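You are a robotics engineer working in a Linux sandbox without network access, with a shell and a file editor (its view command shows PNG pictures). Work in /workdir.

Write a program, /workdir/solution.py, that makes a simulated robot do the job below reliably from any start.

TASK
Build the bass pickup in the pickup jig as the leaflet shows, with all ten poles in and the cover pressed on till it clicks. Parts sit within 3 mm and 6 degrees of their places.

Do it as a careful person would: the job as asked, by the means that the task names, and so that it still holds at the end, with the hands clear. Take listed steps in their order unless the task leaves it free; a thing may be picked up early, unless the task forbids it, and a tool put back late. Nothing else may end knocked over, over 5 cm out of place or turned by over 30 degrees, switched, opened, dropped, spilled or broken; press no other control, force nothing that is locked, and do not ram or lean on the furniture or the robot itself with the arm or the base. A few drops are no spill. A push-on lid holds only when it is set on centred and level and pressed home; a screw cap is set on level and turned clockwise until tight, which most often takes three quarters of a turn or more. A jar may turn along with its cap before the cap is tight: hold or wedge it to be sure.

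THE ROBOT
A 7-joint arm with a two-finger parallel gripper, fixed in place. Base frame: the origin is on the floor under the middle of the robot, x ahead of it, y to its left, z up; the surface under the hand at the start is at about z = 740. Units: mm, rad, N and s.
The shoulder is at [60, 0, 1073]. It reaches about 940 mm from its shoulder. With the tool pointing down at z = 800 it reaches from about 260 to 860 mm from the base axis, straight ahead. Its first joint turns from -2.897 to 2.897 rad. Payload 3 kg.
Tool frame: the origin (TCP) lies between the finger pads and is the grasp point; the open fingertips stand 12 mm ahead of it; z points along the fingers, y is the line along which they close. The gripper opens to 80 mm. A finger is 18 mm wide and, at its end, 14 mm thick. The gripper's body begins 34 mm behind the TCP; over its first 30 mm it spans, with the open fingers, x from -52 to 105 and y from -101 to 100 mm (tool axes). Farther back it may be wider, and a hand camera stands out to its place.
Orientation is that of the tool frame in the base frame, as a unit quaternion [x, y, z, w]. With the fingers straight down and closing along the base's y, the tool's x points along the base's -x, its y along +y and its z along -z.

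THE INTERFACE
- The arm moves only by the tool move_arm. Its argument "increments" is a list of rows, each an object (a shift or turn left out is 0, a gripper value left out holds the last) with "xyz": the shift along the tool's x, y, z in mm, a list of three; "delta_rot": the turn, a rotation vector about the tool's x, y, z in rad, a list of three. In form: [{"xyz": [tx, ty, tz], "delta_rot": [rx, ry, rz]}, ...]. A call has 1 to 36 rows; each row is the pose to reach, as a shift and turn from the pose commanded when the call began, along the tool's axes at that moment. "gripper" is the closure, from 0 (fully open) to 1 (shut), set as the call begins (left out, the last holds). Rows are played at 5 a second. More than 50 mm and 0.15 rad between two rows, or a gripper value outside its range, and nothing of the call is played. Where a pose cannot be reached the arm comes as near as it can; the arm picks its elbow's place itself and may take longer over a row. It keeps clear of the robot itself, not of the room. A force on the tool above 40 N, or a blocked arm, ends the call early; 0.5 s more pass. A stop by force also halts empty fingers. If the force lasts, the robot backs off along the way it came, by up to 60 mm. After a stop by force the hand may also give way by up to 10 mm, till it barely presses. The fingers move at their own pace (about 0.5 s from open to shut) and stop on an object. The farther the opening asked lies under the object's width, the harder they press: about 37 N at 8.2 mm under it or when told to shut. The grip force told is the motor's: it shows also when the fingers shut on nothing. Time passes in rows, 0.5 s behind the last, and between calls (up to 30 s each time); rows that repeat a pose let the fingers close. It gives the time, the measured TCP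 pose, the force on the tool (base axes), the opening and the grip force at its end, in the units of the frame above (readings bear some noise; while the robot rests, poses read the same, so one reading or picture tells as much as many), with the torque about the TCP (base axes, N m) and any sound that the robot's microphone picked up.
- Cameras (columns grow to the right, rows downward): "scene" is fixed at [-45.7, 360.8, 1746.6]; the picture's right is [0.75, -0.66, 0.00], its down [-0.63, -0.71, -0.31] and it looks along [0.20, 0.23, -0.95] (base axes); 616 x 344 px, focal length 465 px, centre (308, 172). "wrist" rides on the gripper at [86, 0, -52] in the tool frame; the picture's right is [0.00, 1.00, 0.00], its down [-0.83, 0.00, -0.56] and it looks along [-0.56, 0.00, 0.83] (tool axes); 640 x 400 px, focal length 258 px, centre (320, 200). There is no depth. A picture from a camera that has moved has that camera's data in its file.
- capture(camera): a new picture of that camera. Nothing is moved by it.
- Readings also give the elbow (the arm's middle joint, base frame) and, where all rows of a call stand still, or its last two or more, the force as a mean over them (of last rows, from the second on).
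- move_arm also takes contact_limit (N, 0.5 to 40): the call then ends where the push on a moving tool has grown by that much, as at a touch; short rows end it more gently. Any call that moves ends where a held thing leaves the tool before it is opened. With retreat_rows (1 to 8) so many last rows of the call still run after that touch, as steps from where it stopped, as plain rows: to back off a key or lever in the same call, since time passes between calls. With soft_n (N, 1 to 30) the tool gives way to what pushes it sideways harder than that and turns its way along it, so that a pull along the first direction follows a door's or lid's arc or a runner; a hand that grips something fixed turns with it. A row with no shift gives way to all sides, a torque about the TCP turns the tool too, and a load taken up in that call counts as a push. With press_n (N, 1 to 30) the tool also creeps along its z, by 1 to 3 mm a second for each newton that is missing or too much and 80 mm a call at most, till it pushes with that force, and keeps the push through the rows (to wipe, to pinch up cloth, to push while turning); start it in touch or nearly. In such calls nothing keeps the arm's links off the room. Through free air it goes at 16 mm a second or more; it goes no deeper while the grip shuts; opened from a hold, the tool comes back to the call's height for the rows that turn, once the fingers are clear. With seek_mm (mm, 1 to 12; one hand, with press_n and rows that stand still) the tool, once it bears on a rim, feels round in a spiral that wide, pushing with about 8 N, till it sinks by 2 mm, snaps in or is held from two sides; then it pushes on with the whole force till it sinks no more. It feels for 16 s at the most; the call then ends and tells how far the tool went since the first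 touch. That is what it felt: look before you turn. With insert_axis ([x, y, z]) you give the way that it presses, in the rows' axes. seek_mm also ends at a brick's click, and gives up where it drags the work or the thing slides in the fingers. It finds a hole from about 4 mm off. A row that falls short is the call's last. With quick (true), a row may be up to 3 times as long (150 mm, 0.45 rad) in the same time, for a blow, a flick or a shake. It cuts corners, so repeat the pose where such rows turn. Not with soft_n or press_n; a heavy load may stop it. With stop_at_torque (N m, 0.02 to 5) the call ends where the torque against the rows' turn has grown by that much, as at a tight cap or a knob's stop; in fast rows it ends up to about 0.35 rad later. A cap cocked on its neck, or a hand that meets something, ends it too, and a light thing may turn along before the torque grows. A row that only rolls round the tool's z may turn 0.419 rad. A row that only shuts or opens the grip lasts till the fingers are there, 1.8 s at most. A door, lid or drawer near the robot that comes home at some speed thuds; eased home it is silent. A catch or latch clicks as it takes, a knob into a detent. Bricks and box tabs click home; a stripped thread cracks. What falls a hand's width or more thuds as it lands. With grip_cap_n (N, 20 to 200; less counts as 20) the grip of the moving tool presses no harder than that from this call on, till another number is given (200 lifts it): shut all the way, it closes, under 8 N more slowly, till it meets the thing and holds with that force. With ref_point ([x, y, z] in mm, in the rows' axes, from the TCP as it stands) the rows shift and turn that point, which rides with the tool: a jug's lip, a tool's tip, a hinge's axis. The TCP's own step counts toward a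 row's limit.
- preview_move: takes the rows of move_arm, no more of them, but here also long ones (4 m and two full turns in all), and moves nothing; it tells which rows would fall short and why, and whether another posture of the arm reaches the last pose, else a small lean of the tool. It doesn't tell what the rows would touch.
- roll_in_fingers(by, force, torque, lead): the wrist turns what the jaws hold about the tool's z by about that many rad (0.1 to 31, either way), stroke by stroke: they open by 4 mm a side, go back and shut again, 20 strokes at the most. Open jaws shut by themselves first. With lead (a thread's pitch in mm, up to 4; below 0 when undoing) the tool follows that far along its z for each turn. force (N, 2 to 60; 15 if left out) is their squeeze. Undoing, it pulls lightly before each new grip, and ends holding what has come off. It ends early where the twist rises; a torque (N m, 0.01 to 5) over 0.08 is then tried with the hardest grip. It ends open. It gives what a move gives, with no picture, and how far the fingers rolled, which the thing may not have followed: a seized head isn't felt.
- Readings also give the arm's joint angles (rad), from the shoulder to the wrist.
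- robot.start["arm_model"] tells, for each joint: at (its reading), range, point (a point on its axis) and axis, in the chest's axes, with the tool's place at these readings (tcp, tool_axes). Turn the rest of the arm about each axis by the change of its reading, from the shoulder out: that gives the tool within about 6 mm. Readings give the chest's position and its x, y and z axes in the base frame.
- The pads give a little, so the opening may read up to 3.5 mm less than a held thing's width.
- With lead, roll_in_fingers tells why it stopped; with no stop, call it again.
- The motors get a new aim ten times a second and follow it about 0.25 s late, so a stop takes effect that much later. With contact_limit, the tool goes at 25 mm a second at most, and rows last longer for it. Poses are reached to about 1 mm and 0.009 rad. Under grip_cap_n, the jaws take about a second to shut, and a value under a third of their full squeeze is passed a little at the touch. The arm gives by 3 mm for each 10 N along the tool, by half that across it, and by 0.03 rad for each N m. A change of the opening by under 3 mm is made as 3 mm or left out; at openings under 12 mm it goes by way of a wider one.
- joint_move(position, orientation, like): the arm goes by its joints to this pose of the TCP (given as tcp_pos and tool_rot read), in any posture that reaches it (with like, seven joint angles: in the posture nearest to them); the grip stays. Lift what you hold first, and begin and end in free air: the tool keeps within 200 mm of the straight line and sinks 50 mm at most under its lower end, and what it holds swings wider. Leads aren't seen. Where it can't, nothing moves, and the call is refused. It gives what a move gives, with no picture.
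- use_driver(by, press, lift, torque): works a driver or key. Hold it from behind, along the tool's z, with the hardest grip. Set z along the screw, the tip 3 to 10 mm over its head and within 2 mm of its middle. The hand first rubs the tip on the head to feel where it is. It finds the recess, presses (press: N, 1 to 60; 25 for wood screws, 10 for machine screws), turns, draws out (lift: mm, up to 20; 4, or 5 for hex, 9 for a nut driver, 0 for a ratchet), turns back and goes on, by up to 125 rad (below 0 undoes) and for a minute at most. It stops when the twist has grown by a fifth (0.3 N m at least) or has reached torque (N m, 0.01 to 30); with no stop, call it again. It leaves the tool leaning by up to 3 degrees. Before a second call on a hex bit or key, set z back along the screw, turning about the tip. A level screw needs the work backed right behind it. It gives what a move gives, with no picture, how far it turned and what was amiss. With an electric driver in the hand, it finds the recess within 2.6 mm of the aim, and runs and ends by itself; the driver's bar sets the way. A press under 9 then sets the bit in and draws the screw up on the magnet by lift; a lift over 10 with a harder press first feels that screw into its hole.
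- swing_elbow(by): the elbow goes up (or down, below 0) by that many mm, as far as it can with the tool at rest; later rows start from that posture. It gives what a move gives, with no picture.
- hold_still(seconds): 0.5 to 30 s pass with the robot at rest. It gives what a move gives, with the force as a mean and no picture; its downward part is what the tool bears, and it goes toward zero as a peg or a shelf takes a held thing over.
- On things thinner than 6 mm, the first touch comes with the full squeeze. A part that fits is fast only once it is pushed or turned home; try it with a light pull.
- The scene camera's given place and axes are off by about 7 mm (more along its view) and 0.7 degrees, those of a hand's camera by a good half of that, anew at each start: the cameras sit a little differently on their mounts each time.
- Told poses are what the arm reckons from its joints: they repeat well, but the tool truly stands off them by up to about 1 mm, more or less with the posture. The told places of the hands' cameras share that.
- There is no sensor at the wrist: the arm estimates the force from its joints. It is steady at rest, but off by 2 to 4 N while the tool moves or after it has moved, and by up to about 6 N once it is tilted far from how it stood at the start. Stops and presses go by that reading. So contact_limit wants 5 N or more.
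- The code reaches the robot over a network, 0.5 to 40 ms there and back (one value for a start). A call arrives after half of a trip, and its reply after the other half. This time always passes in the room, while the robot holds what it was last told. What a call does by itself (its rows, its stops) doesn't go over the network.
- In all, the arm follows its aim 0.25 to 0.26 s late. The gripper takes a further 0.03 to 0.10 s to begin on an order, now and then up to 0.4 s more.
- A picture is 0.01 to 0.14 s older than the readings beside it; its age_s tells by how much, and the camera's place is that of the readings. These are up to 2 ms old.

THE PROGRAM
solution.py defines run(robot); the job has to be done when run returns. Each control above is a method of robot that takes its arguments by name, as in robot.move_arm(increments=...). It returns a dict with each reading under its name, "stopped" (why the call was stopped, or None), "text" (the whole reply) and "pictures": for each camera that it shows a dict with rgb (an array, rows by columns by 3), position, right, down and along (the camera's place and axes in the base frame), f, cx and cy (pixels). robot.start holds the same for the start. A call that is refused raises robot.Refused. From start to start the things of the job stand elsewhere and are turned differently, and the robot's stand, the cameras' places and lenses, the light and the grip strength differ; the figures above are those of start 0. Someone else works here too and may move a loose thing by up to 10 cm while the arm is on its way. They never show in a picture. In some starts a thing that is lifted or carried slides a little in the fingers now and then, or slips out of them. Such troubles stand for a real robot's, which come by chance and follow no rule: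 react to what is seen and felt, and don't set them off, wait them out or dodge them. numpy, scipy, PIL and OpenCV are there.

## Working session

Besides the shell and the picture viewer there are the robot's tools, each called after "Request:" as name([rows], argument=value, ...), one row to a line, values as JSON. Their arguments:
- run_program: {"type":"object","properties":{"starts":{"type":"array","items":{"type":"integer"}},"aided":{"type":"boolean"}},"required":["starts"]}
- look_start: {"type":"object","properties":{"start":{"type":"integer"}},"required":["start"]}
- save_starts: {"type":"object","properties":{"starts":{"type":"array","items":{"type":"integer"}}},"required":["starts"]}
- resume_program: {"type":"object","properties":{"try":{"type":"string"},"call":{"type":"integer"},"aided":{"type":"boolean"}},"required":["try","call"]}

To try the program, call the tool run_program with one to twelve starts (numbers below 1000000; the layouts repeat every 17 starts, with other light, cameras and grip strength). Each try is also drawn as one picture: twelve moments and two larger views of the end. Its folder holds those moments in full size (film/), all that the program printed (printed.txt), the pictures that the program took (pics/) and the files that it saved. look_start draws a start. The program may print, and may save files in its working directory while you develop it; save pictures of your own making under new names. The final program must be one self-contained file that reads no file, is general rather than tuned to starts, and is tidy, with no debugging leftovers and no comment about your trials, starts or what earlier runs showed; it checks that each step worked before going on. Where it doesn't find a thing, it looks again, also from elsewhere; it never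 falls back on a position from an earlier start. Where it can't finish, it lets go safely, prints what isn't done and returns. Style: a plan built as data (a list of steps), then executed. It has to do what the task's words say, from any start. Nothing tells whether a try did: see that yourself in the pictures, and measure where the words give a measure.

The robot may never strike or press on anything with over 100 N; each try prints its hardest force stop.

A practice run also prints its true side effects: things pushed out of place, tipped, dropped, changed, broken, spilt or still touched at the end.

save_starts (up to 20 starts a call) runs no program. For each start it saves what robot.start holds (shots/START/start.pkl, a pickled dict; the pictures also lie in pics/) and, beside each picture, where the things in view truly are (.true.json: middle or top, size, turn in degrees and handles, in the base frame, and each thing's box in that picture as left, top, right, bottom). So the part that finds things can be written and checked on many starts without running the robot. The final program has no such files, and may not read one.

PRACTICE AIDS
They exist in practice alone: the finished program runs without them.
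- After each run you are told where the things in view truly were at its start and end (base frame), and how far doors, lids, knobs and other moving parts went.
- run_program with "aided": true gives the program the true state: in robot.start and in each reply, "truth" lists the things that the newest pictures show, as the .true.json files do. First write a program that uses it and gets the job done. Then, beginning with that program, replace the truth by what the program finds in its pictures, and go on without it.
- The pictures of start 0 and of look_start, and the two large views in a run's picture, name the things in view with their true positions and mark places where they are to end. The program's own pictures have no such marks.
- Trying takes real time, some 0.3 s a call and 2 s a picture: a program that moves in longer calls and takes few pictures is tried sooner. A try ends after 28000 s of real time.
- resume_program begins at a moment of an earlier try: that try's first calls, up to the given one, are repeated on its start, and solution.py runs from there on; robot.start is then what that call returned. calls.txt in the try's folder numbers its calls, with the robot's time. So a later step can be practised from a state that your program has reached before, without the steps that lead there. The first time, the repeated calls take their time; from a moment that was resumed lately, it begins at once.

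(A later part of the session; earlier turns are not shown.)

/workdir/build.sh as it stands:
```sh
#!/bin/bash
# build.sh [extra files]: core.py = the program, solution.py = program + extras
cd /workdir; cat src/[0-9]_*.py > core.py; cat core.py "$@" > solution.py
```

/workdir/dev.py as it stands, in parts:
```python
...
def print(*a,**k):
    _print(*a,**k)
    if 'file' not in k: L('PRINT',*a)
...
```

Request:
run_program(starts=[169,170,171,172,173,174,175,176,177,178,179,180])

```text
start 169: the program ran to its end; ended at 427 s after 275 calls; force stops 0; side effects: none; picture: runs/054_start169/film.png
truly, at the start (base frame, mm): green baseplate middle [113.0, 713.0, 758.0], turned 4.0 degrees; wound bass coil middle [47.0, 607.0, 747.0], turned -120.0 degrees; wound bass coil middle [-115.0, 570.0, 747.0], turned 153.0 degrees; pole piece middle [448.0, 651.0, 750.0], turned -61.0 degrees; pole piece middle [311.0, 694.0, 750.0], turned -176.0 degrees; pole piece middle [134.0, 547.0, 750.0], turned -81.0 degrees; pole piece middle [295.0, 629.0, 750.0], turned -6.0 degrees; pole piece middle [280.0, 701.0, 750.0], turned 94.0 degrees; pole piece middle [384.0, 753.0, 750.0], turned 132.0 degrees; pole piece middle [428.0, 498.0, 750.0], turned 100.0 degrees; pole piece middle [433.0, 731.0, 750.0], turned -121.0 degrees; black bass cover middle [163.0, 449.0, 749.0], turned 115.0 degrees
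truly, at the end (base frame, mm): green baseplate middle [201.0, 606.0, 760.0], turned 0.0 degrees; wound bass coil middle [200.0, 617.0, 766.0], turned -180.0 degrees; wound bass coil middle [201.0, 594.0, 766.0], turned -180.0 degrees; pole piece middle [218.0, 617.0, 769.0], turned -48.0 degrees; pole piece middle [166.0, 594.0, 769.0], turned -131.0 degrees; pole piece middle [235.0, 617.0, 769.0], turned -162.0 degrees; pole piece middle [201.0, 617.0, 769.0], turned -176.0 degrees; pole piece middle [201.0, 594.0, 769.0], turned -30.0 degrees; pole piece middle [166.0, 617.0, 769.0], turned -6.0 degrees; pole piece middle [183.0, 617.0, 769.0], turned 95.0 degrees; pole piece middle [219.0, 594.0, 769.0], turned 170.0 degrees; pole piece middle [184.0, 594.0, 769.0], turned 41.0 degrees; pole piece middle [236.0, 594.0, 769.0], turned -72.0 degrees; black bass cover middle [201.0, 606.0, 768.0], turned -180.0 degrees; baseplate rest middle [113.0, 713.0, 747.0], turned 4.0 degrees; drilled pole block middle [380.0, 630.0, 749.0], turned 0.0 degrees
The pickup is built and its cover has clicked.

start 170: the program ran to its end; ended at 470 s after 281 calls; force stops 0; side effects: none; picture: runs/054_start170/film.png
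truly, at the start (base frame, mm): green baseplate middle [44.0, 745.0, 758.0], turned 11.0 degrees; wound bass coil middle [-93.0, 620.0, 747.0], turned -169.0 degrees; wound bass coil middle [44.0, 496.0, 747.0], turned 131.0 degrees; pole piece middle [197.0, 590.0, 750.0], turned -144.0 degrees; pole piece middle [175.0, 777.0, 750.0], turned 4.0 degrees; pole piece middle [204.0, 795.0, 750.0], turned -154.0 degrees; pole piece middle [180.0, 542.0, 750.0], turned 141.0 degrees; pole piece middle [370.0, 518.0, 750.0], turned -46.0 degrees; pole piece middle [221.0, 490.0, 750.0], turned -42.0 degrees; pole piece middle [285.0, 531.0, 750.0], turned -153.0 degrees; pole piece middle [228.0, 616.0, 750.0], turned -14.0 degrees; pole piece middle [371.0, 660.0, 750.0], turned -103.0 degrees; black bass cover middle [362.0, 767.0, 749.0], turned 176.0 degrees; drilled pole block middle [280.0, 630.0, 749.0], turned 0.0 degrees
truly, at the end (base frame, mm): green baseplate middle [100.0, 606.0, 760.0], turned 0.0 degrees; wound bass coil middle [100.0, 594.0, 766.0], turned -180.0 degrees; wound bass coil middle [100.0, 617.0, 766.0], turned -180.0 degrees; pole piece middle [82.0, 617.0, 769.0], turned -144.0 degrees; pole piece middle [134.0, 617.0, 769.0], turned -77.0 degrees; pole piece middle [117.0, 594.0, 769.0], turned -111.0 degrees; pole piece middle [65.0, 617.0, 769.0], turned -165.0 degrees; pole piece middle [100.0, 617.0, 769.0], turned -139.0 degrees; pole piece middle [100.0, 595.0, 769.0], turned -45.0 degrees; pole piece middle [117.0, 617.0, 769.0], turned -43.0 degrees; pole piece middle [65.0, 594.0, 769.0], turned -151.0 degrees; pole piece middle [135.0, 594.0, 769.0], turned -14.0 degrees; pole piece middle [82.0, 595.0, 769.0], turned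 -153.0 degrees; black bass cover middle [100.0, 606.0, 768.0], turned -180.0 degrees; baseplate rest middle [44.0, 745.0, 747.0], turned 11.0 degrees; drilled pole block middle [280.0, 630.0, 749.0], turned 0.0 degrees
The pickup is built and its cover has clicked.

start 171: the program ran to its end; ended at 532 s after 344 calls; force stops 0; side effects: none; picture: runs/054_start171/film.png
truly, at the start (base frame, mm): green baseplate middle [563.0, 538.0, 758.0], turned -55.0 degrees; wound bass coil middle [378.0, 365.0, 747.0], turned 147.0 degrees; wound bass coil middle [387.0, 532.0, 747.0], turned -102.0 degrees; pole piece middle [484.0, 570.0, 750.0], turned 63.0 degrees; pole piece middle [477.0, 308.0, 750.0], turned 46.0 degrees; pole piece middle [616.0, 190.0, 750.0], turned 148.0 degrees; pole piece middle [563.0, 194.0, 750.0], turned 94.0 degrees; pole piece middle [752.0, 410.0, 750.0], turned -162.0 degrees; pole piece middle [713.0, 488.0, 750.0], turned 35.0 degrees; pole piece middle [499.0, 281.0, 750.0], turned -54.0 degrees; black bass cover middle [644.0, 417.0, 749.0], turned -60.0 degrees
truly, at the end (base frame, mm): green baseplate middle [535.0, 392.0, 760.0], turned -45.0 degrees; wound bass coil middle [543.0, 400.0, 766.0], turned 135.0 degrees; wound bass coil middle [527.0, 384.0, 766.0], turned -45.0 degrees; pole piece middle [543.0, 401.0, 769.0], turned 59.0 degrees; pole piece middle [527.0, 384.0, 769.0], turned 150.0 degrees; pole piece middle [519.0, 425.0, 769.0], turned 54.0 degrees; pole piece middle [515.0, 397.0, 769.0], turned 36.0 degrees; pole piece middle [568.0, 375.0, 769.0], turned 82.0 degrees; pole piece middle [556.0, 388.0, 769.0], turned -22.0 degrees; pole piece middle [503.0, 409.0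, 769.0], turned 123.0 degrees; pole piece middle [539.0, 372.0, 769.0], turned -97.0 degrees; pole piece middle [551.0, 359.0, 769.0], turned 59.0 degrees; pole piece middle [531.0, 413.0, 769.0], turned -128.0 degrees; black bass cover middle [535.0, 392.0, 768.0], turned -45.0 degrees; baseplate rest middle [563.0, 538.0, 747.0], turned -55.0 degrees; drilled pole block middle [679.0, 283.0, 749.0], turned -45.0 degrees
set coil 1 on its pins: the part slipped out of the fingers
put in pole 4: the part slipped out of the fingers
The pickup is built and its cover has clicked.

start 172: the program ran to its end; ended at 483 s after 312 calls; force stops 0; side effects: none; picture: runs/054_start172/film.png
truly, at the start (base frame, mm): green baseplate middle [591.0, 39.0, 758.0], turned -124.0 degrees; wound bass coil middle [406.0, -220.0, 747.0], turned 155.0 degrees; wound bass coil middle [393.0, -96.0, 747.0], turned 10.0 degrees; pole piece middle [562.0, -270.0, 750.0], turned -105.0 degrees; pole piece middle [499.0, -375.0, 750.0], turned 128.0 degrees; pole piece middle [579.0, -402.0, 750.0], turned 39.0 degrees; pole piece middle [654.0, -384.0, 750.0], turned -21.0 degrees; pole piece middle [612.0, -247.0, 750.0], turned 38.0 degrees; pole piece middle [740.0, -407.0, 750.0], turned -32.0 degrees; pole piece middle [786.0, -305.0, 750.0], turned 63.0 degrees; pole piece middle [587.0, -277.0, 750.0], turned -112.0 degrees; pole piece middle [642.0, -422.0, 750.0], turned -40.0 degrees; pole piece middle [582.0, -41.0, 750.0], turned 46.0 degrees; black bass cover middle [733.0, -105.0, 749.0], turned -80.0 degrees; drilled pole block middle [630.0, -330.0, 749.0], turned -90.0 degrees; baseplate rest middle [591.0, 39.0, 747.0], turned -124.0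 degrees
truly, at the end (base frame, mm): green baseplate middle [605.0, -149.0, 760.0], turned -90.0 degrees; wound bass coil middle [617.0, -149.0, 766.0], turned 90.0 degrees; wound bass coil middle [594.0, -149.0, 766.0], turned -90.0 degrees; pole piece middle [617.0, -149.0, 769.0], turned -126.0 degrees; pole piece middle [617.0, -184.0, 769.0], turned 138.0 degrees; pole piece middle [593.0, -114.0, 769.0], turned 99.0 degrees; pole piece middle [593.0, -167.0, 769.0], turned -61.0 degrees; pole piece middle [617.0, -114.0, 769.0], turned 40.0 degrees; pole piece middle [593.0, -149.0, 769.0], turned -32.0 degrees; pole piece middle [617.0, -166.0, 769.0], turned 142.0 degrees; pole piece middle [594.0, -184.0, 769.0], turned -112.0 degrees; pole piece middle [593.0, -132.0, 769.0], turned -130.0 degrees; pole piece middle [617.0, -132.0, 769.0], turned 45.0 degrees; black bass cover middle [605.0, -149.0, 768.0], turned -90.0 degrees; drilled pole block middle [630.0, -330.0, 749.0], turned -90.0 degrees; baseplate rest middle [591.0, 39.0, 747.0], turned -124.0 degrees
set coil 2 on its pins: the fingers closed to 0.0 mm instead of 22
The pickup is built and its cover has clicked.

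start 173: the program ran to its end; ended at 692 s after 436 calls; force stops 0; side effects: none; picture: runs/054_start173/film.png
truly, at the start (base frame, mm): green baseplate middle [751.0, 71.0, 758.0], turned -84.0 degrees; wound bass coil middle [691.0, 232.0, 747.0], turned 93.0 degrees; wound bass coil middle [494.0, 89.0, 747.0], turned -165.0 degrees; pole piece middle [655.0, -349.0, 750.0], turned -29.0 degrees; pole piece middle [795.0, -247.0, 750.0], turned 40.0 degrees; pole piece middle [724.0, -132.0, 750.0], turned 22.0 degrees; pole piece middle [511.0, -242.0, 750.0], turned 107.0 degrees; pole piece middle [529.0, -310.0, 750.0], turned 91.0 degrees; pole piece middle [474.0, -185.0, 750.0], turned -28.0 degrees; pole piece middle [471.0, -130.0, 750.0], turned -121.0 degrees; pole piece middle [483.0, -273.0, 750.0], turned -92.0 degrees; black bass cover middle [431.0, -20.0, 749.0], turned 38.0 degrees; control pot middle [560.0, -457.0, 757.0], turned -70.0 degrees; drilled pole block middle [630.0, -230.0, 749.0], turned -90.0 degrees
truly, at the end (base frame, mm): green baseplate middle [606.0, -51.0, 760.0], turned -90.0 degrees; wound bass coil middle [594.0, -51.0, 766.0], turned 90.0 degrees; wound bass coil middle [617.0, -51.0, 766.0], turned -90.0 degrees; pole piece middle [594.0, -51.0, 769.0], turned -19.0 degrees; pole piece middle [594.0, -86.0, 769.0], turned -88.0 degrees; pole piece middle [617.0, -33.0, 769.0], turned -75.0 degrees; pole piece middle [617.0, -86.0, 769.0], turned 39.0 degrees; pole piece middle [594.0, -34.0, 769.0], turned 111.0 degrees; pole piece middle [617.0, -69.0, 769.0], turned -27.0 degrees; pole piece middle [618.0, -51.0, 769.0], turned -121.0 degrees; pole piece middle [594.0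, -69.0, 769.0], turned 101.0 degrees; pole piece middle [594.0, -16.0, 769.0], turned -31.0 degrees; pole piece middle [618.0, -16.0, 769.0], turned 41.0 degrees; black bass cover middle [606.0, -51.0, 768.0], turned 90.0 degrees; drilled pole block middle [630.0, -230.0, 749.0], turned -90.0 degrees; baseplate rest middle [751.0, 71.0, 747.0], turned -84.0 degrees
set coil 2 on its pins: the part slipped out of the fingers
put in pole 8: the pole doesn't go into its hole
set the cover on: the part slipped out of the fingers
The pickup is built and its cover has clicked.

start 174: the program ran to its end; ended at 513 s after 326 calls; force stops 0; side effects: none; picture: runs/054_start174/film.png
truly, at the start (base frame, mm): green baseplate middle [68.0, 720.0, 758.0], turned 1.0 degrees; wound bass coil middle [6.0, 525.0, 747.0], turned 174.0 degrees; pole piece middle [288.0, 740.0, 750.0], turned -19.0 degrees; pole piece middle [422.0, 705.0, 750.0], turned -150.0 degrees; pole piece middle [163.0, 473.0, 750.0], turned 21.0 degrees; pole piece middle [228.0, 543.0, 750.0], turned 139.0 degrees; pole piece middle [388.0, 627.0, 745.0], turned 108.0 degrees; pole piece middle [210.0, 475.0, 750.0], turned -47.0 degrees; pole piece middle [436.0, 569.0, 750.0], turned -177.0 degrees; pole piece middle [394.0, 541.0, 750.0], turned 56.0 degrees; pole piece middle [109.0, 467.0, 750.0], turned 43.0 degrees; pole piece middle [379.0, 587.0, 750.0], turned 29.0 degrees; black bass cover middle [201.0, 699.0, 749.0], turned -22.0 degrees; baseplate rest middle [68.0, 720.0, 747.0], turned 1.0 degrees; drilled pole block middle [321.0, 614.0, 749.0], turned 0.0 degrees; bass pickup leaflet middle [222.0, 898.0, 873.0], turned -6.0 degrees
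truly, at the end (base frame, mm): green baseplate middle [151.0, 606.0, 760.0], turned 0.0 degrees; wound bass coil middle [151.0, 617.0, 766.0], turned 180.0 degrees; wound bass coil middle [151.0, 595.0, 766.0], turned 0.0 degrees; pole piece middle [186.0, 617.0, 769.0], turned -100.0 degrees; pole piece middle [169.0, 595.0, 769.0], turned -160.0 degrees; pole piece middle [134.0, 617.0, 769.0], turned -70.0 degrees; pole piece middle [116.0, 618.0, 769.0], turned 138.0 degrees; pole piece middle [186.0, 595.0, 769.0], turned 109.0 degrees; pole piece middle [151.0, 617.0, 769.0], turned -47.0 degrees; pole piece middle [152.0, 594.0, 769.0], turned -176.0 degrees; pole piece middle [134.0, 594.0, 769.0], turned 54.0 degrees; pole piece middle [169.0, 617.0, 769.0], turned 43.0 degrees; pole piece middle [117.0, 594.0, 769.0], turned 89.0 degrees; black bass cover middle [151.0, 606.0, 768.0], turned 0.0 degrees; baseplate rest middle [68.0, 720.0, 747.0], turned 1.0 degrees; drilled pole block middle [321.0, 614.0, 749.0], turned 0.0 degrees
set coil 2 on its pins: the part slipped out of the fingers
The pickup is built and its cover has clicked.

start 175: the program ran to its end; ended at 477 s after 301 calls; force stops 0; side effects: none; picture: runs/054_start175/film.png
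truly, at the start (base frame, mm): green baseplate middle [-20.0, 737.0, 758.0], turned 2.0 degrees; wound bass coil middle [-150.0, 784.0, 747.0], turned 171.0 degrees; wound bass coil middle [-143.0, 660.0, 747.0], turned -95.0 degrees; pole piece middle [10.0, 793.0, 750.0], turned 172.0 degrees; pole piece middle [299.0, 543.0, 750.0], turned -159.0 degrees; pole piece middle [23.0, 514.0, 750.0], turned -49.0 degrees; pole piece middle [71.0, 546.0, 750.0], turned 26.0 degrees; pole piece middle [338.0, 532.0, 750.0], turned 90.0 degrees; pole piece middle [203.0, 787.0, 750.0], turned -170.0 degrees; pole piece middle [-32.0, 525.0, 750.0], turned -106.0 degrees; pole piece middle [151.0, 555.0, 750.0], turned -169.0 degrees; pole piece middle [61.0, 668.0, 750.0], turned 67.0 degrees; black bass cover middle [110.0, 754.0, 749.0], turned -1.0 degrees
truly, at the end (base frame, mm): green baseplate middle [51.0, 606.0, 760.0], turned 0.0 degrees; wound bass coil middle [50.0, 595.0, 766.0], turned -180.0 degrees; wound bass coil middle [50.0, 617.0, 766.0], turned 0.0 degrees; pole piece middle [16.0, 594.0, 769.0], turned 169.0 degrees; pole piece middle [50.0, 594.0, 769.0], turned -158.0 degrees; pole piece middle [50.0, 617.0, 769.0], turned -48.0 degrees; pole piece middle [16.0, 618.0, 769.0], turned 27.0 degrees; pole piece middle [85.0, 594.0, 769.0], turned 170.0 degrees; pole piece middle [67.0, 595.0, 769.0], turned 96.0 degrees; pole piece middle [33.0, 594.0, 769.0], turned -109.0 degrees; pole piece middle [85.0, 617.0, 769.0], turned -55.0 degrees; pole piece middle [68.0, 617.0, 769.0], turned -168.0 degrees; pole piece middle [33.0, 617.0, 769.0], turned 158.0 degrees; black bass cover middle [51.0, 606.0, 768.0], turned 0.0 degrees; baseplate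 rest middle [-20.0, 737.0, 747.0], turned 2.0 degrees; drilled pole block middle [237.0, 669.0, 749.0], turned -10.0 degrees
The pickup is built and its cover has clicked.

start 176: the program ran to its end; ended at 538 s after 336 calls; force stops 0; side effects: none; picture: runs/054_start176/film.png
truly, at the start (base frame, mm): green baseplate middle [487.0, 575.0, 758.0], turned -60.0 degrees; wound bass coil middle [377.0, 348.0, 747.0], turned 135.0 degrees; wound bass coil middle [411.0, 473.0, 747.0], turned 52.0 degrees; pole piece middle [596.0, 312.0, 750.0], turned 2.0 degrees; pole piece middle [815.0, 368.0, 750.0], turned 180.0 degrees; pole piece middle [604.0, 576.0, 750.0], turned 16.0 degrees; pole piece middle [603.0, 138.0, 750.0], turned -92.0 degrees; pole piece middle [594.0, 199.0, 750.0], turned -45.0 degrees; pole piece middle [464.0, 383.0, 750.0], turned -133.0 degrees; pole piece middle [672.0, 361.0, 750.0], turned 0.0 degrees; pole piece middle [643.0, 371.0, 750.0], turned -106.0 degrees; pole piece middle [743.0, 412.0, 750.0], turned 53.0 degrees; black bass cover middle [649.0, 487.0, 749.0], turned -54.0 degrees; baseplate rest middle [487.0, 575.0, 747.0], turned -60.0 degrees
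truly, at the end (base frame, mm): green baseplate middle [534.0, 393.0, 760.0], turned -45.0 degrees; wound bass coil middle [526.0, 385.0, 766.0], turned 135.0 degrees; wound bass coil middle [542.0, 401.0, 766.0], turned 135.0 degrees; pole piece middle [517.0, 425.0, 769.0], turned -2.0 degrees; pole piece middle [551.0, 361.0, 769.0], turned 57.0 degrees; pole piece middle [526.0, 385.0, 769.0], turned -147.0 degrees; pole piece middle [554.0, 389.0, 769.0], turned 101.0 degrees; pole piece middle [514.0, 397.0, 769.0], turned -96.0 degrees; pole piece middle [567.0, 377.0, 769.0], turned -30.0 degrees; pole piece middle [538.0, 373.0, 769.0], turned -89.0 degrees; pole piece middle [542.0, 401.0, 769.0], turned -4.0 degrees; pole piece middle [529.0, 413.0, 769.0], turned -142.0 degrees; pole piece middle [501.0, 409.0, 769.0], turned 49.0 degrees; black bass cover middle [534.0, 393.0, 768.0], turned -45.0 degrees; baseplate rest middle [487.0, 575.0, 747.0], turned -60.0 degrees; drilled pole block middle [729.0, 292.0, 749.0], turned -41.0 degrees
set the cover on: the part slipped out of the fingers
The pickup is built and its cover has clicked.

start 177: the program ran to its end; ended at 459 s after 296 calls; force stops 0; side effects: none; picture: runs/054_start177/film.png
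truly, at the start (base frame, mm): green baseplate middle [500.0, 574.0, 758.0], turned -64.0 degrees; wound bass coil middle [440.0, 323.0, 747.0], turned 114.0 degrees; wound bass coil middle [267.0, 416.0, 747.0], turned -144.0 degrees; pole piece middle [371.0, 391.0, 750.0], turned 21.0 degrees; pole piece middle [493.0, 343.0, 750.0], turned 91.0 degrees; pole piece middle [579.0, 293.0, 750.0], turned 114.0 degrees; pole piece middle [464.0, 477.0, 750.0], turned 26.0 degrees; pole piece middle [800.0, 273.0, 750.0], turned -138.0 degrees; pole piece middle [773.0, 349.0, 750.0], turned 0.0 degrees; pole piece middle [556.0, 257.0, 750.0], turned -116.0 degrees; pole piece middle [526.0, 488.0, 750.0], turned 95.0 degrees; pole piece middle [726.0, 388.0, 745.0], turned 123.0 degrees; pole piece middle [647.0, 169.0, 750.0], turned 170.0 degrees; black bass cover middle [648.0, 467.0, 749.0], turned -42.0 degrees; control pot middle [790.0, 73.0, 757.0], turned -25.0 degrees; control pot middle [791.0, 165.0, 757.0], turned -80.0 degrees
truly, at the end (base frame, mm): green baseplate middle [534.0, 393.0, 760.0], turned -45.0 degrees; wound bass coil middle [542.0, 402.0, 766.0], turned 135.0 degrees; wound bass coil middle [525.0, 386.0, 766.0], turned 135.0 degrees; pole piece middle [501.0, 411.0, 769.0], turned 77.0 degrees; pole piece middle [517.0, 426.0, 769.0], turned 86.0 degrees; pole piece middle [554.0, 390.0, 769.0], turned 120.0 degrees; pole piece middle [542.0, 402.0, 769.0], turned 11.0 degrees; pole piece middle [538.0, 373.0, 769.0], turned -133.0 degrees; pole piece middle [513.0, 398.0, 769.0], turned -25.0 degrees; pole piece middle [567.0, 377.0, 769.0], turned -121.0 degrees; pole piece middle [529.0, 414.0, 769.0], turned 21.0 degrees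; pole piece middle [550.0, 361.0, 769.0], turned 21.0 degrees; pole piece middle [525.0, 385.0, 769.0], turned -132.0 degrees; black bass cover middle [534.0, 393.0, 768.0], turned -45.0 degrees; baseplate rest middle [500.0, 574.0, 747.0], turned -64.0 degrees; drilled pole block middle [679.0, 283.0, 749.0], turned -45.0 degrees
The pickup is built and its cover has clicked.

start 178: the program ran to its end; ended at 422 s after 269 calls; force stops 0; side effects: none; picture: runs/054_start178/film.png
truly, at the start (base frame, mm): green baseplate middle [767.0, -76.0, 758.0], turned -105.0 degrees; wound bass coil middle [467.0, -161.0, 747.0], turned -26.0 degrees; wound bass coil middle [447.0, -72.0, 747.0], turned -161.0 degrees; pole piece middle [774.0, -177.0, 750.0], turned -73.0 degrees; pole piece middle [719.0, -170.0, 750.0], turned 1.0 degrees; pole piece middle [515.0, 49.0, 750.0], turned -162.0 degrees; pole piece middle [785.0, 32.0, 750.0], turned 166.0 degrees; pole piece middle [647.0, -343.0, 750.0], turned 36.0 degrees; pole piece middle [793.0, -211.0, 750.0], turned 131.0 degrees; pole piece middle [667.0, -41.0, 750.0], turned 81.0 degrees; pole piece middle [658.0, -386.0, 750.0], turned -159.0 degrees; pole piece middle [482.0, -296.0, 750.0], turned -28.0 degrees; pole piece middle [752.0, -259.0, 750.0], turned -72.0 degrees; black bass cover middle [703.0, 124.0, 749.0], turned -84.0 degrees; baseplate rest middle [767.0, -76.0, 747.0], turned -105.0 degrees
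truly, at the end (base frame, mm): green baseplate middle [605.0, -100.0, 760.0], turned -90.0 degrees; wound bass coil middle [617.0, -100.0, 766.0], turned -90.0 degrees; wound bass coil middle [595.0, -101.0, 766.0], turned -90.0 degrees; pole piece middle [617.0, -118.0, 769.0], turned 7.0 degrees; pole piece middle [617.0, -83.0, 769.0], turned 91.0 degrees; pole piece middle [617.0, -100.0, 769.0], turned -162.0 degrees; pole piece middle [595.0, -83.0, 769.0], turned 116.0 degrees; pole piece middle [595.0, -119.0, 769.0], turned 76.0 degrees; pole piece middle [595.0, -66.0, 769.0], turned 132.0 degrees; pole piece middle [617.0, -65.0, 769.0], turned 78.0 degrees; pole piece middle [595.0, -136.0, 769.0], turned -158.0 degrees; pole piece middle [595.0, -101.0, 769.0], turned -28.0 degrees; pole piece middle [617.0, -135.0, 769.0], turned -22.0 degrees; black bass cover middle [605.0, -100.0, 768.0], turned -90.0 degrees; baseplate rest middle [767.0, -76.0, 747.0], turned -105.0 degrees; drilled pole block middle [630.0, -280.0, 749.0], turned -90.0 degrees
The pickup is built and its cover has clicked.

start 179: the program ran to its end; ended at 473 s after 286 calls; force stops 0; side effects: none; picture: runs/054_start179/film.png
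truly, at the start (base frame, mm): green baseplate middle [151.0, 750.0, 758.0], turned -11.0 degrees; wound bass coil middle [-41.0, 543.0, 747.0], turned 84.0 degrees; wound bass coil middle [-206.0, 624.0, 747.0], turned -58.0 degrees; pole piece middle [370.0, 722.0, 750.0], turned -54.0 degrees; pole piece middle [388.0, 614.0, 750.0], turned -89.0 degrees; pole piece middle [9.0, 611.0, 750.0], turned -53.0 degrees; pole piece middle [28.0, 661.0, 750.0], turned -127.0 degrees; pole piece middle [191.0, 502.0, 750.0], turned -146.0 degrees; pole piece middle [371.0, 524.0, 750.0], turned 147.0 degrees; pole piece middle [223.0, 600.0, 750.0], turned 163.0 degrees; pole piece middle [304.0, 745.0, 750.0], turned -19.0 degrees; pole piece middle [16.0, 534.0, 750.0], turned -82.0 degrees; pole piece middle [210.0, 549.0, 750.0], turned 45.0 degrees; black bass cover middle [93.0, 444.0, 749.0], turned 4.0 degrees; drilled pole block middle [280.0, 630.0, 749.0], turned 0.0 degrees; baseplate rest middle [151.0, 750.0, 747.0], turned -11.0 degrees
truly, at the end (base frame, mm): green baseplate middle [100.0, 605.0, 760.0], turned 0.0 degrees; wound bass coil middle [99.0, 617.0, 766.0], turned 0.0 degrees; wound bass coil middle [99.0, 594.0, 766.0], turned 0.0 degrees; pole piece middle [99.0, 594.0, 769.0], turned -32.0 degrees; pole piece middle [82.0, 594.0, 769.0], turned -48.0 degrees; pole piece middle [134.0, 594.0, 769.0], turned -50.0 degrees; pole piece middle [117.0, 594.0, 769.0], turned -128.0 degrees; pole piece middle [117.0, 617.0, 769.0], turned -145.0 degrees; pole piece middle [65.0, 594.0, 769.0], turned 108.0 degrees; pole piece middle [82.0, 617.0, 769.0], turned 163.0 degrees; pole piece middle [134.0, 617.0, 769.0], turned 2.0 degrees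; pole piece middle [64.0, 617.0, 769.0], turned -79.0 degrees; pole piece middle [99.0, 617.0, 769.0], turned 45.0 degrees; black bass cover middle [100.0, 605.0, 768.0], turned -1.0 degrees; baseplate rest middle [151.0, 750.0, 747.0], turned -11.0 degrees; drilled pole block middle [280.0, 630.0, 749.0], turned 0.0 degrees
The pickup is built and its cover has clicked.

start 180: the program ran to its end; ended at 414 s after 271 calls; force stops 0; side effects: none; picture: runs/054_start180/film.png
truly, at the start (base frame, mm): green baseplate middle [85.0, 733.0, 758.0], turned -21.0 degrees; wound bass coil middle [69.0, 498.0, 747.0], turned 7.0 degrees; wound bass coil middle [-60.0, 636.0, 747.0], turned -29.0 degrees; pole piece middle [336.0, 785.0, 750.0], turned -11.0 degrees; pole piece middle [261.0, 467.0, 750.0], turned 58.0 degrees; pole piece middle [276.0, 560.0, 750.0], turned -59.0 degrees; pole piece middle [395.0, 521.0, 750.0], turned -90.0 degrees; pole piece middle [386.0, 687.0, 750.0], turned 74.0 degrees; pole piece middle [298.0, 485.0, 750.0], turned 39.0 degrees; black bass cover middle [210.0, 725.0, 749.0], turned 0.0 degrees; drilled pole block middle [330.0, 630.0, 749.0], turned 0.0 degrees; control pot middle [557.0, 560.0, 757.0], turned 20.0 degrees; control pot middle [492.0, 626.0, 757.0], turned -35.0 degrees; control pot middle [555.0, 692.0, 757.0], turned 60.0 degrees
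truly, at the end (base frame, mm): green baseplate middle [150.0, 606.0, 760.0], turned 0.0 degrees; wound bass coil middle [149.0, 617.0, 766.0], turned 0.0 degrees; wound bass coil middle [150.0, 594.0, 766.0], turned 0.0 degrees; pole piece middle [149.0, 618.0, 769.0], turned 160.0 degrees; pole piece middle [185.0, 594.0, 769.0], turned 49.0 degrees; pole piece middle [184.0, 617.0, 769.0], turned 58.0 degrees; pole piece middle [166.0, 617.0, 769.0], turned 30.0 degrees; pole piece middle [132.0, 617.0, 769.0], turned 125.0 degrees; pole piece middle [167.0, 594.0, 769.0], turned -58.0 degrees; pole piece middle [150.0, 594.0, 769.0], turned -90.0 degrees; pole piece middle [132.0, 594.0, 769.0], turned 34.0 degrees; pole piece middle [115.0, 618.0, 769.0], turned -46.0 degrees; pole piece middle [114.0, 594.0, 769.0], turned 100.0 degrees; black bass cover middle [150.0, 606.0, 768.0], turned 0.0 degrees; baseplate rest middle [85.0, 733.0, 747.0], turned -21.0 degrees; drilled pole block middle [330.0, 630.0, 749.0], turned 0.0 degrees
The pickup is built and its cover has clicked.
```

```bash
cd /workdir && ./build.sh && grep -h -B1 "ease_off" runs/054*/log.txt | grep -v "^--" | cut -c1-150; echo; grep -n -B34 -A22 "doesn't go into its hole" runs/054_start173/log.txt | cut -c1-190
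```

```text
[ 145.4]    lower -> short 0.0 miss(tool) [ 0.3  -0.55 -1.28] at [200.7 591.4 784.6] yaw180 p0.1 r-7.3 Fz 3.7
[ 146.1]    ease_off: [200.7 591.5 784.7] yaw180 p0.1 r-7.1 w21.1 F[0.7 0.5 0.6]  []
[ 145.6]    lower -> short 0.0 miss(tool) [-0.15 -0.4  -0.76] at [ 99.9 592.2 784.1] yaw180 p-0.1 r-7.0 Fz 3.1
[ 146.4]    ease_off: [100.  591.9 784.3] yaw180 p-0.1 r-6.8 w21.1 F[-1.8  0.3  1.1]  []
[ 198.9]    lower -> short 0.0 miss(tool) [-0.24 -0.16 -1.23] at [524.7 382.2 783.6] yaw135 p-0.1 r-7.2 Fz 3.2
[ 199.6]    ease_off: [524.5 382.  784. ] yaw135 p-0.2 r-7.2 w21.0 F[-1.3 -1.8  0.7]  []
[ 190.1]    lower -> short 1.6 miss(tool) [ 0.2   0.33 -1.56] at [ 591.1 -149.9  783.9] yaw-90 p-0.1 r7.2 Fz 1.5
[ 190.8]    ease_off: [ 591.  -149.8  784.7] yaw-90 p-0.1 r7.1 w21.0 F[ 0.5 -0.5 -1.2]  []
[ 209.8]    lower -> short 1.7 miss(tool) [ 0.01 -0.2  -1.67] at [591.5 -48.5 784.9] yaw90 p-0.0 r-7.1 Fz 3.0
[ 210.5]    ease_off: [591.9 -48.5 785.6] yaw90 p-0.1 r-6.7 w21.1 F[ 0.6 -0.9  0.5]  []
[ 197.6]    lower -> short 0.0 miss(tool) [-0.66 -0.17 -1.02] at [150.6 590.8 784.2] yaw0 p-0.1 r7.0 Fz 0.5
[ 198.3]    ease_off: [150.3 590.8 784.9] yaw0 p-0.1 r6.9 w21.2 F[-0.8  0.8 -0.5]  []
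[ 175.8]    lower -> short 0.0 miss(tool) [-0.25 -0.21 -0.84] at [ 52.1 591.  784.4] yaw181 p0.1 r-6.8 Fz 1.6
[ 176.6]    ease_off: [ 52.3 590.9 785. ] yaw181 p0.1 r-6.7 w21.1 F[-1.9 -1.  -0.6]  []
[ 140.4]    lower -> short 0.0 miss(tool) [ 0.23 -0.46 -1.32] at [524.9 383.3 785. ] yaw135 p-0.0 r-7.2 Fz 0.6
[ 141.1]    ease_off: [524.8 383.1 785.5] yaw135 p0.0 r-7.1 w21.1 F[-0.8 -0.9 -1.7]  []
[ 145.5]    lower -> short 1.5 miss(tool) [ 0.11  0.21 -1.45] at [524.2 384.1 784.8] yaw-45 p-0.1 r7.3 Fz 2.5
[ 146.2]    ease_off: [524.2 384.1 784.9] yaw-44 p-0.1 r7.2 w21.0 F[ 0.2  1.7 -0.2]  []
[ 142.6]    lower -> short 0.0 miss(tool) [ 0.38 -0.27 -0.8 ] at [ 590.9 -100.6  784.3] yaw90 p-0.1 r-6.9 Fz 3.2
[ 143.3]    ease_off: [ 590.8 -100.5  784.9] yaw90 p-0.1 r-6.7 w21.1 F[ 1.8 -1.   0.4]  []
[ 162.7]    lower -> short 0.0 miss(tool) [ 0.18 -0.62 -1.21] at [100.8 592.  784.3] yaw180 p0.1 r-7.3 Fz 3.5
[ 163.4]    ease_off: [100.7 592.  784.8] yaw180 p0.1 r-7.1 w21.1 F[-0.4 -0.6 -0.9]  []
[ 140.9]    lower -> short 0.0 miss(tool) [ 0.23 -0.58 -0.69] at [151.4 590.9 783.9] yaw180 p-0.0 r-7.3 Fz 4.1
[ 141.6]    ease_off: [151.3 590.7 784.9] yaw180 p-0.0 r-7.2 w21.0 F[-0.2  0.   0.5]  []

153-[ 370.2]    lower -> short 0.0 miss(tool) [ 0.02 -0.28  0.55] at [ 796.6 -245.3  764.4] yaw-0 p-0.1 r0.0 Fz 0.8
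154-[ 372.5]    grip: [ 796.5 -245.3  765.2] yaw-0 p-0.1 r0.0 w8.2 F[-0.8  0.5  0.1]  []
155-[ 372.5]    sight_in_hand pic72 share 0.82 d(tool) [-0.05 -0.02 -0.4 ] rot [-0.1 -0.2  0. ] at [ 796.7 -245.4  750.5]
156-[ 373.8]   choose fit the pole: cost 0.9 [594.1 -50.1 784.2] yaw51 p0.0 r0.0 open 15 makeshift False swing 0 strain 0.0
157-[ 378.3]    sight_in_hand pic73 share 0.87 d(tool) [-0.02 -0.08  0.04] rot [-0.2 -0.2  0. ] at [594.5 -49.8 798.4]
158-[ 378.3]    follow_slide grip [-0.15  0.   15.05] 
159-[ 378.3]    look_at_holes pic73 share 0.99 d(tool) [ 0.22 -0.33  0.  ] rot [0.  0.  0.3] at [605.  -49.6 740.1]
160-[ 378.3]   lined up [593.7 -49.8 784.2] yaw50 p0.0 r0.0 drop 3.0 grip [-0.15  0.   15.05]
161-[ 381.1]    <genexpr>: [593.9 -49.6 798. ] yaw51 p-0.0 r-0.1 w8.2 F[ 0.1  0.9 -0.8] stopped in row 11: the force on the tool changed by as much  []
162-[ 381.1]    lower -> short 9.3 miss(tool) [-0.29 -0.03 -9.3 ] at [593.9 -49.6 798. ] yaw51 p-0.0 r-0.1 Fz -0.8
163-[ 384.5]    <genexpr>: [593.7 -50.6 797.9] yaw51 p-0.0 r-0.1 w8.2 F[-1.   1.  -2.3] stopped in row 10: the force on the tool changed by as much  []
164-[ 384.5]    lower -> short 9.2 miss(tool) [-0.39 -0.51 -9.2 ] at [593.7 -50.6 797.9] yaw51 p-0.0 r-0.1 Fz -2.3
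165-[ 387.6]    <genexpr>: [594.4 -49.1 797.7] yaw51 p-0.0 r-0.1 w8.2 F[-1.4  1.5  0.9] stopped in row 8: the force on the tool changed by as much a []
166-[ 387.6]    lower -> short 9.0 miss(tool) [ 0.01 -0.09 -9.  ] at [594.4 -49.1 797.7] yaw51 p-0.0 r-0.1 Fz 0.9
167-[ 390.8]    <genexpr>: [594.5 -50.4 797.4] yaw51 p-0.0 r-0.1 w8.2 F[-0.6  1.5 -3. ] stopped in row 9: the force on the tool changed by as much a []
168-[ 390.8]    lower -> short 8.7 miss(tool) [-0.05  0.   -8.7 ] at [594.5 -50.4 797.4] yaw51 p-0.0 r-0.1 Fz -3.0
169-[ 394.3]    <genexpr>: [593.7 -49.1 797.4] yaw51 p-0.0 r-0.1 w8.2 F[-1.1  0.5 -0.5] stopped in row 10: the force on the tool changed by as much  []
170-[ 394.3]    lower -> short 8.7 miss(tool) [-0.55 -0.55 -8.7 ] at [593.7 -49.1 797.4] yaw51 p-0.0 r-0.1 Fz -0.5
171-[ 397.6]    <genexpr>: [592.2 -51.2 797.1] yaw51 p-0.0 r-0.1 w8.2 F[0.5 2.  0.6] stopped in row 10: the force on the tool changed by as much  []
172-[ 397.6]    lower -> short 8.4 miss(tool) [ 0.03  0.27 -8.4 ] at [592.2 -51.2 797.1] yaw51 p-0.0 r-0.1 Fz 0.6
173-[ 401.2]    <genexpr>: [595.3 -48.6 796.1] yaw50 p0.2 r0.2 w8.2 F[-1.   0.6  1.2] stopped in row 11: the force on the tool changed by as much  []
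174-[ 401.2]    lower -> short 7.4 miss(tool) [ 0.05 -0.47 -7.4 ] at [595.3 -48.6 796.1] yaw50 p0.2 r0.2 Fz 1.2
175-[ 404.8]    <genexpr>: [593.8 -51.3 796.8] yaw50 p0.2 r0.2 w8.2 F[-1.2  0.9 -0.1] stopped in row 10: the force on the tool changed by as much  []
176-[ 404.8]    lower -> short 8.1 miss(tool) [-0.11 -0.03 -8.1 ] at [593.8 -51.3 796.8] yaw50 p0.2 r0.2 Fz -0.1
177-[ 408.1]    <genexpr>: [594.2 -48.3 796.4] yaw50 p0.2 r0.2 w8.2 F[ 0.4  1.1 -0.1] stopped in row 10: the force on the tool changed by as much  []
178-[ 408.1]    lower -> short 7.7 miss(tool) [-0.28 -0.43 -7.7 ] at [594.2 -48.3 796.4] yaw50 p0.2 r0.2 Fz -0.1
179-[ 411.4]    <genexpr>: [591.9 -50.1 796.9] yaw50 p0.2 r0.2 w8.2 F[-0.7  0.8 -0.1] stopped in row 9: the force on the tool changed by as much a []
180-[ 411.4]    lower -> short 8.2 miss(tool) [ 0.17  0.2  -8.2 ] at [591.9 -50.1 796.9] yaw50 p0.2 r0.2 Fz -0.1
181-[ 415.0]    <genexpr>: [595.  -48.7 796.2] yaw51 p-0.1 r-0.2 w8.2 F[0.5 0.5 0.1] stopped in row 11: the force on the tool changed by as much  []
182-[ 415.0]    lower -> short 7.5 miss(tool) [-0.48  0.7  -7.5 ] at [595.  -48.7 796.2] yaw51 p-0.1 r-0.2 Fz 0.1
183-[ 418.6]    <genexpr>: [591.6 -52.8 796.7] yaw51 p-0.1 r-0.2 w8.2 F[ 0.2  1.  -0.7] stopped in row 11: the force on the tool changed by as much  []
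184-[ 418.6]    lower -> short 8.0 miss(tool) [ 0.64 -0.29 -8.  ] at [591.6 -52.8 796.7] yaw51 p-0.1 r-0.2 Fz -0.7
185-[ 422.2]    <genexpr>: [596.2 -47.4 795.2] yaw51 p0.2 r0.2 w8.2 F[0.4 1.7 0.9] stopped in row 11: the force on the tool changed by as much  []
186-[ 422.2]    lower -> short 6.5 miss(tool) [-0.45 -0.4  -6.5 ] at [596.2 -47.4 795.2] yaw51 p0.2 r0.2 Fz 0.9
187:[ 423.1] PRINT put in pole 8: the pole doesn't go into its hole
188-[ 424.6]   choose put the pole down: cost 1.7 [604.6 150.7 764.9] yaw156 p0.1 r0.0 open 20 makeshift False swing 0 strain 0.0
189-[ 432.6]    lower -> short 0.0 miss(tool) [-0.02  0.25  0.6 ] at [604.5 150.5 762.8] yaw156 p-0.0 r0.0 Fz 0.4
190-[ 445.4]    look_at_holes pic74 share 0.92 d(tool) [-0.63 -0.88 -0.29] rot [0.  0.  0.1] at [605.6 -50.1 740.1]
191-[ 445.4]   poles xxxxxxx...
192-[ 466.8]   survey [('pole ', 925, -186, 766), ('cover', 431, -20, 740), ('pole', 656, -348, 750), ('pole', 733, -233, 750), ('poleL', 598, 152, 745)]
193-[ 466.8]   choose take the pole: cost 0.0 [ 655.6 -348.1  764.9] yaw6 p0.0 r0.0 open 20 makeshift False swing 0 strain 0.0
194-[ 490.1]    look_again pic84 share 0.89 d(tool) [-0.93 -0.02 -0.  ] at [ 656.6 -348.   750.1] tilt 0
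195-[ 494.3]    lower -> short 0.0 miss(tool) [ 0.16 -0.06 -0.75] at [ 656.4 -348.1  765.7] yaw6 p-0.1 r0.1 Fz 1.0
196-[ 496.4]    grip: [ 656.4 -348.2  765.7] yaw6 p-0.1 r0.1 w8.2 F[-0.6  0.6  1. ]  []
197-[ 496.4]    sight_in_hand pic85 share 0.82 d(tool) [-0.04 -0.01 -0.37] rot [-0.  -0.3 -0. ] at [ 656.6 -348.2  750.5]
198-[ 497.7]   choose fit the pole: cost 1.0 [594.2 -50.2 784.7] yaw16 p0.0 r0.0 open 15 makeshift False swing 0 strain 0.0
199-[ 501.9]    sight_in_hand pic86 share 0.88 d(tool) [-0.02  0.01 -0.  ] rot [-0.  -0.2  0. ] at [594.4 -49.9 798.5]
200-[ 501.9]    follow_slide grip [-0.2   0.   15.55] 
201-[ 501.9]    look_at_holes pic86 share 0.91 d(tool) [-0.4  -0.94  0.  ] rot [0.  0.  0.5] at [605.6 -50.  740.1]
202-[ 501.9]   lined up [594.1 -50.2 784.7] yaw17 p0.0 r0.0 drop 7.5 grip [-0.2   0.   15.55]
203-[ 504.4]    lower -> short 0.0 miss(tool) [-0.14  0.58  0.7 ] at [594.1 -49.6 793. ] yaw16 p-0.2 r-0.1 Fz -0.4
204-[ 507.2] STEP put in pole 9 [-0.5  0.4  0.4  2.3 -0.3  0.5 -0.2]
205-[ 507.2]   choose take the pole: cost 1.1 [ 736.4 -232.9  764.9] yaw-0 p0.0 r0.0 open 20 makeshift False swing 0 strain 0.0
206-[ 510.4]    look_again pic88 share 0.92 d(tool) [-0.67  0.34 -0.  ] at [ 734.  -232.6  750.1] tilt 0
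207-[ 514.6]    lower -> short 0.0 miss(tool) [-0.18  0.38  0.15] at [ 737.2 -232.2  764.8] yaw-0 p0.2 r-0.1 Fz -0.2
208-[ 516.7]    grip: [ 737.3 -232.2  765. ] yaw-0 p0.2 r-0.2 w8.2 F[-1.3  0.9 -0.1]  []
209-[ 516.7]    sight_in_hand pic89 share 0.62 d(tool) [-0.   -0.11 -0.51] rot [-0.1 -0.3 -0. ] at [ 734.  -232.4  750.7]
```

```bash
cd /workdir && for s in 171 172 173 174; do echo == $s; grep -n -B7 -A3 "PRINT set coil" runs/054_start$s/log.txt | cut -c1-210; done
```

```text
== 171
22-[  95.1]   choose take the coil: cost 0.2 [378.2 364.8 756.5] yaw-33 p0.0 r0.0 open 36 makeshift False swing 0 strain 0.0
23-[ 100.4]    look_again pic20 share 0.90 d(tool) [-0.34 -0.26  0.22] at [378.4 364.4 739. ] tilt 0
24-[ 104.5]    lower -> short 0.0 miss(tool) [0.31 0.35 0.32] at [378.3 364.9 756. ] yaw-33 p0.3 r-0.0 Fz 1.4
25-[ 106.7]    grip: [378.3 364.9 756.1] yaw-33 p0.3 r-0.0 w21.2 F[-2.  -2.9  1.4]  []
26-[ 106.7]    sight_in_hand pic21 share 0.80 d(tool) [ 0.09 -0.17 -0.39] rot [ 0.  -0.1  0.1] at [378.4 364.7 739.4]
27-[ 108.1]   choose fit the coil: cost 0.0 [542.1 400.4 775.3] yaw-45 p0.0 r-0.0 open 28 makeshift False swing 0 strain 0.0
28-[ 109.8]    glide: [468.2 384.9 795. ] yaw-40 p0.1 r-0.2 w0.0 F[-0.9 -3.9  0.4] stopped in row 6: the held thing left the tool; the commande []
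29:[ 109.8] PRINT set coil 1 on its pins: the part slipped out of the fingers
30-[ 120.2]    wrong colour coil [541.79 400.13 758.24]
31-[ 120.2]    confirm_part pic22 share 0.17 d(tool) [ 1.08 -0.55 -0.57] rot [-0.   0.6  0.5] at [541.7 399.2 759.2]
32-[ 120.2]    wrong colour coil [525.83 384.28 758.24]
== 172
34-[ 121.2]    confirm_part pic23 share 0.93 d(tool) [-0.56  0.04 -0.92] rot [ 1.9 -0.1  0.2] at [ 616.6 -150.2  758.8]
35-[ 121.2]    confirm_part pic23 share 0.96 d(tool) [-0.39  0.06 -0.18] rot [0.  0.  0.1] at [ 616.1 -150.2  758.2]
36-[ 121.2] STEP set coil 2 on its pins [ 0.1  0.5 -0.3  2.2  0.3  0.5 -0.5]
37-[ 121.2]   choose take the coil: cost 0.0 [392.4 -96.  762.7] yaw9 p0.0 r0.0 open 36 makeshift False swing 0 strain 0.0
38-[ 124.5]    look_again pic25 share 0.98 d(tool) [ 0.02 -0.18 -0.38] at [392.4 -96.2 739.6] tilt 0
39-[ 128.7]    lower -> short 0.0 miss(tool) [ 0.49  0.54 -0.61] at [391.8 -95.7 763.7] yaw9 p-0.2 r0.1 Fz -0.3
40-[ 130.6]    grip: [392.  -95.9 762.8] yaw9 p-0.2 r0.1 w0.0 F[-1.7  0.7 -0.3]  []
41:[ 130.6] PRINT set coil 2 on its pins: the fingers closed to 0.0 mm instead of 22
42-[ 139.4]    confirm_part pic26 share 0.93 d(tool) [-0.66  0.2  -0.74] rot [ 1.6 -0.1  0.1] at [ 616.6 -150.1  758.6]
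43-[ 139.4]    confirm_part pic26 share 0.97 d(tool) [-0.47  0.21 -0.22] rot [0.  0.  0.1] at [ 616.2 -150.1  758.2]
44-[ 139.4]    wrong colour coil [ 593.22 -150.13  758.21]
== 173
37-[ 125.8]   choose take the coil: cost 0.2 [689.9 232.5 763.6] yaw93 p0.0 r0.0 open 36 makeshift False swing 0 strain 0.0
38-[ 131.5]    look_again pic26 share 0.99 d(tool) [-0.57 -0.2   0.08] at [690.  233.1 740.1] tilt 0
39-[ 135.7]    lower -> short 0.0 miss(tool) [-0.02 -0.56 -0.64] at [690.6 233.1 764.2] yaw93 p-0.2 r0.0 Fz 0.0
40-[ 137.8]    grip: [690.6 233.1 764.1] yaw93 p-0.2 r0.0 w21.1 F[ 0.9  0.2 -0.1]  []
41-[ 137.8]    sight_in_hand pic27 share 0.90 d(tool) [-0.39 -0.32 -0.07] rot [ 0.5  0.2 -0.2] at [690.9 233.5 740.1]
42-[ 139.1]   choose fit the coil: cost 0.3 [591.5 -48.2 783. ] yaw90 p0.0 r-7.0 open 28 makeshift False swing 0 strain 0.0
43-[ 141.0]    glide: [656.4 136.8 803.8] yaw92 p0.1 r-2.8 w0.0 F[ 0.1  1.4 -2.4] stopped in row 6: the held thing left the tool; the commande []
44:[ 141.0] PRINT set coil 2 on its pins: the part slipped out of the fingers
45-[ 151.2]    confirm_part pic28 share 1.00 d(tool) [-0.26  0.98 -0.26] rot [-1.  -0.1 -0. ] at [616.5 -48.2 759.3]
46-[ 151.2]    confirm_part pic28 share 1.00 d(tool) [-0.6   0.99 -0.28] rot [0. 0. 0.] at [616.8 -48.2 759.1]
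47-[ 151.2]    wrong colour coil [593.68 -49.25 759.15]
== 174
35-[ 124.8]   choose take the coil: cost 0.2 [-59.4 600.7 763.3] yaw25 p0.0 r0.0 open 36 makeshift False swing 0 strain 0.0
36-[ 129.6]    look_again pic25 share 0.96 d(tool) [-0.49  0.15  0.01] at [-59.  601.1 739.8] tilt 0
37-[ 133.8]    lower -> short 0.0 miss(tool) [-0.24  0.01 -0.1 ] at [-58.8 601.2 763.4] yaw25 p0.0 r0.1 Fz 0.0
38-[ 135.9]    grip: [-58.8 601.2 763.3] yaw25 p0.0 r0.1 w21.2 F[-1.4  1.1  0.1]  []
39-[ 135.9]    sight_in_hand pic26 share 0.81 d(tool) [ 0.6  -0.12 -0.87] rot [-0.3  0.1 -0. ] at [-59.5 600.8 740.7]
40-[ 137.3]   choose fit the coil: cost 0.4 [150.3 591.2 782.1] yaw-0 p0.0 r7.0 open 28 makeshift False swing 0 strain 0.0
41-[ 138.3]    glide: [-36.7 600.1 799.3] yaw22 p0.2 r0.7 w1.4 F[-0.4  1.3 -0.3] stopped in row 3: the held thing left the tool; the commande []
42:[ 138.3] PRINT set coil 2 on its pins: the part slipped out of the fingers
43-[ 148.1]    confirm_part pic27 share 0.99 d(tool) [-0.64  0.08 -0.6 ] rot [ 1.1 -0.   0. ] at [149.9 616.7 759.1]
44-[ 148.1]    confirm_part pic27 share 1.00 d(tool) [-0.5   0.08 -0.23] rot [0. 0. 0.] at [149.9 616.5 758.8]
45-[ 148.1]    wrong colour coil [149.95 593.41 758.82]
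```

```bash
cd /workdir && python3 - <<'EOF'
import glob,re,ast
import numpy as np
n=0
for f in sorted(glob.glob('runs/04[2-79]*/log.txt')+glob.glob('runs/054*/log.txt')):
    t=open(f).read()
    S=[(m.group(1),ast.literal_eval(m.group(2))) for m in re.finditer(r'\[\s*([\d.]+)\]   survey (\[.*\])',t)]
    B=[(c,[s[1:] for s in L if s[0]=='pole ']) for c,L in S]
    n+=len(B)
    if any(not b or abs(b[0][2]-740)>3 for c,b in B): print(f,B)
print(n)
EOF
grep -n "survey" runs/054_start173/log.txt | cut -c1-300
```

```text
runs/044_start118/log.txt [('186.6', [(380, 630, 739)]), ('281.3', [(533, 924, 757)]), ('443.4', [(380, 630, 739)])]
runs/054_start173/log.txt [('172.5', []), ('466.8', [(925, -186, 766)]), ('626.8', [(631, -229, 740)])]
41
49:[ 172.5]   survey [('coil', 668, 172, 740), ('cover', 431, -20, 740), ('pole', 656, -348, 750), ('pole', 473, -185, 750), ('pole', 510, -241, 750), ('pole', 483, -273, 750), ('pole', 673, 37, 750), ('pole', 529, -309, 750), ('pole', 733, -233, 750), ('pole', 470, -130, 750), ('pole', 724, -131, 7
192:[ 466.8]   survey [('pole ', 925, -186, 766), ('cover', 431, -20, 740), ('pole', 656, -348, 750), ('pole', 733, -233, 750), ('poleL', 598, 152, 745)]
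253:[ 626.8]   survey [('pole ', 631, -229, 740), ('cover', 491, -32, 740)]
```

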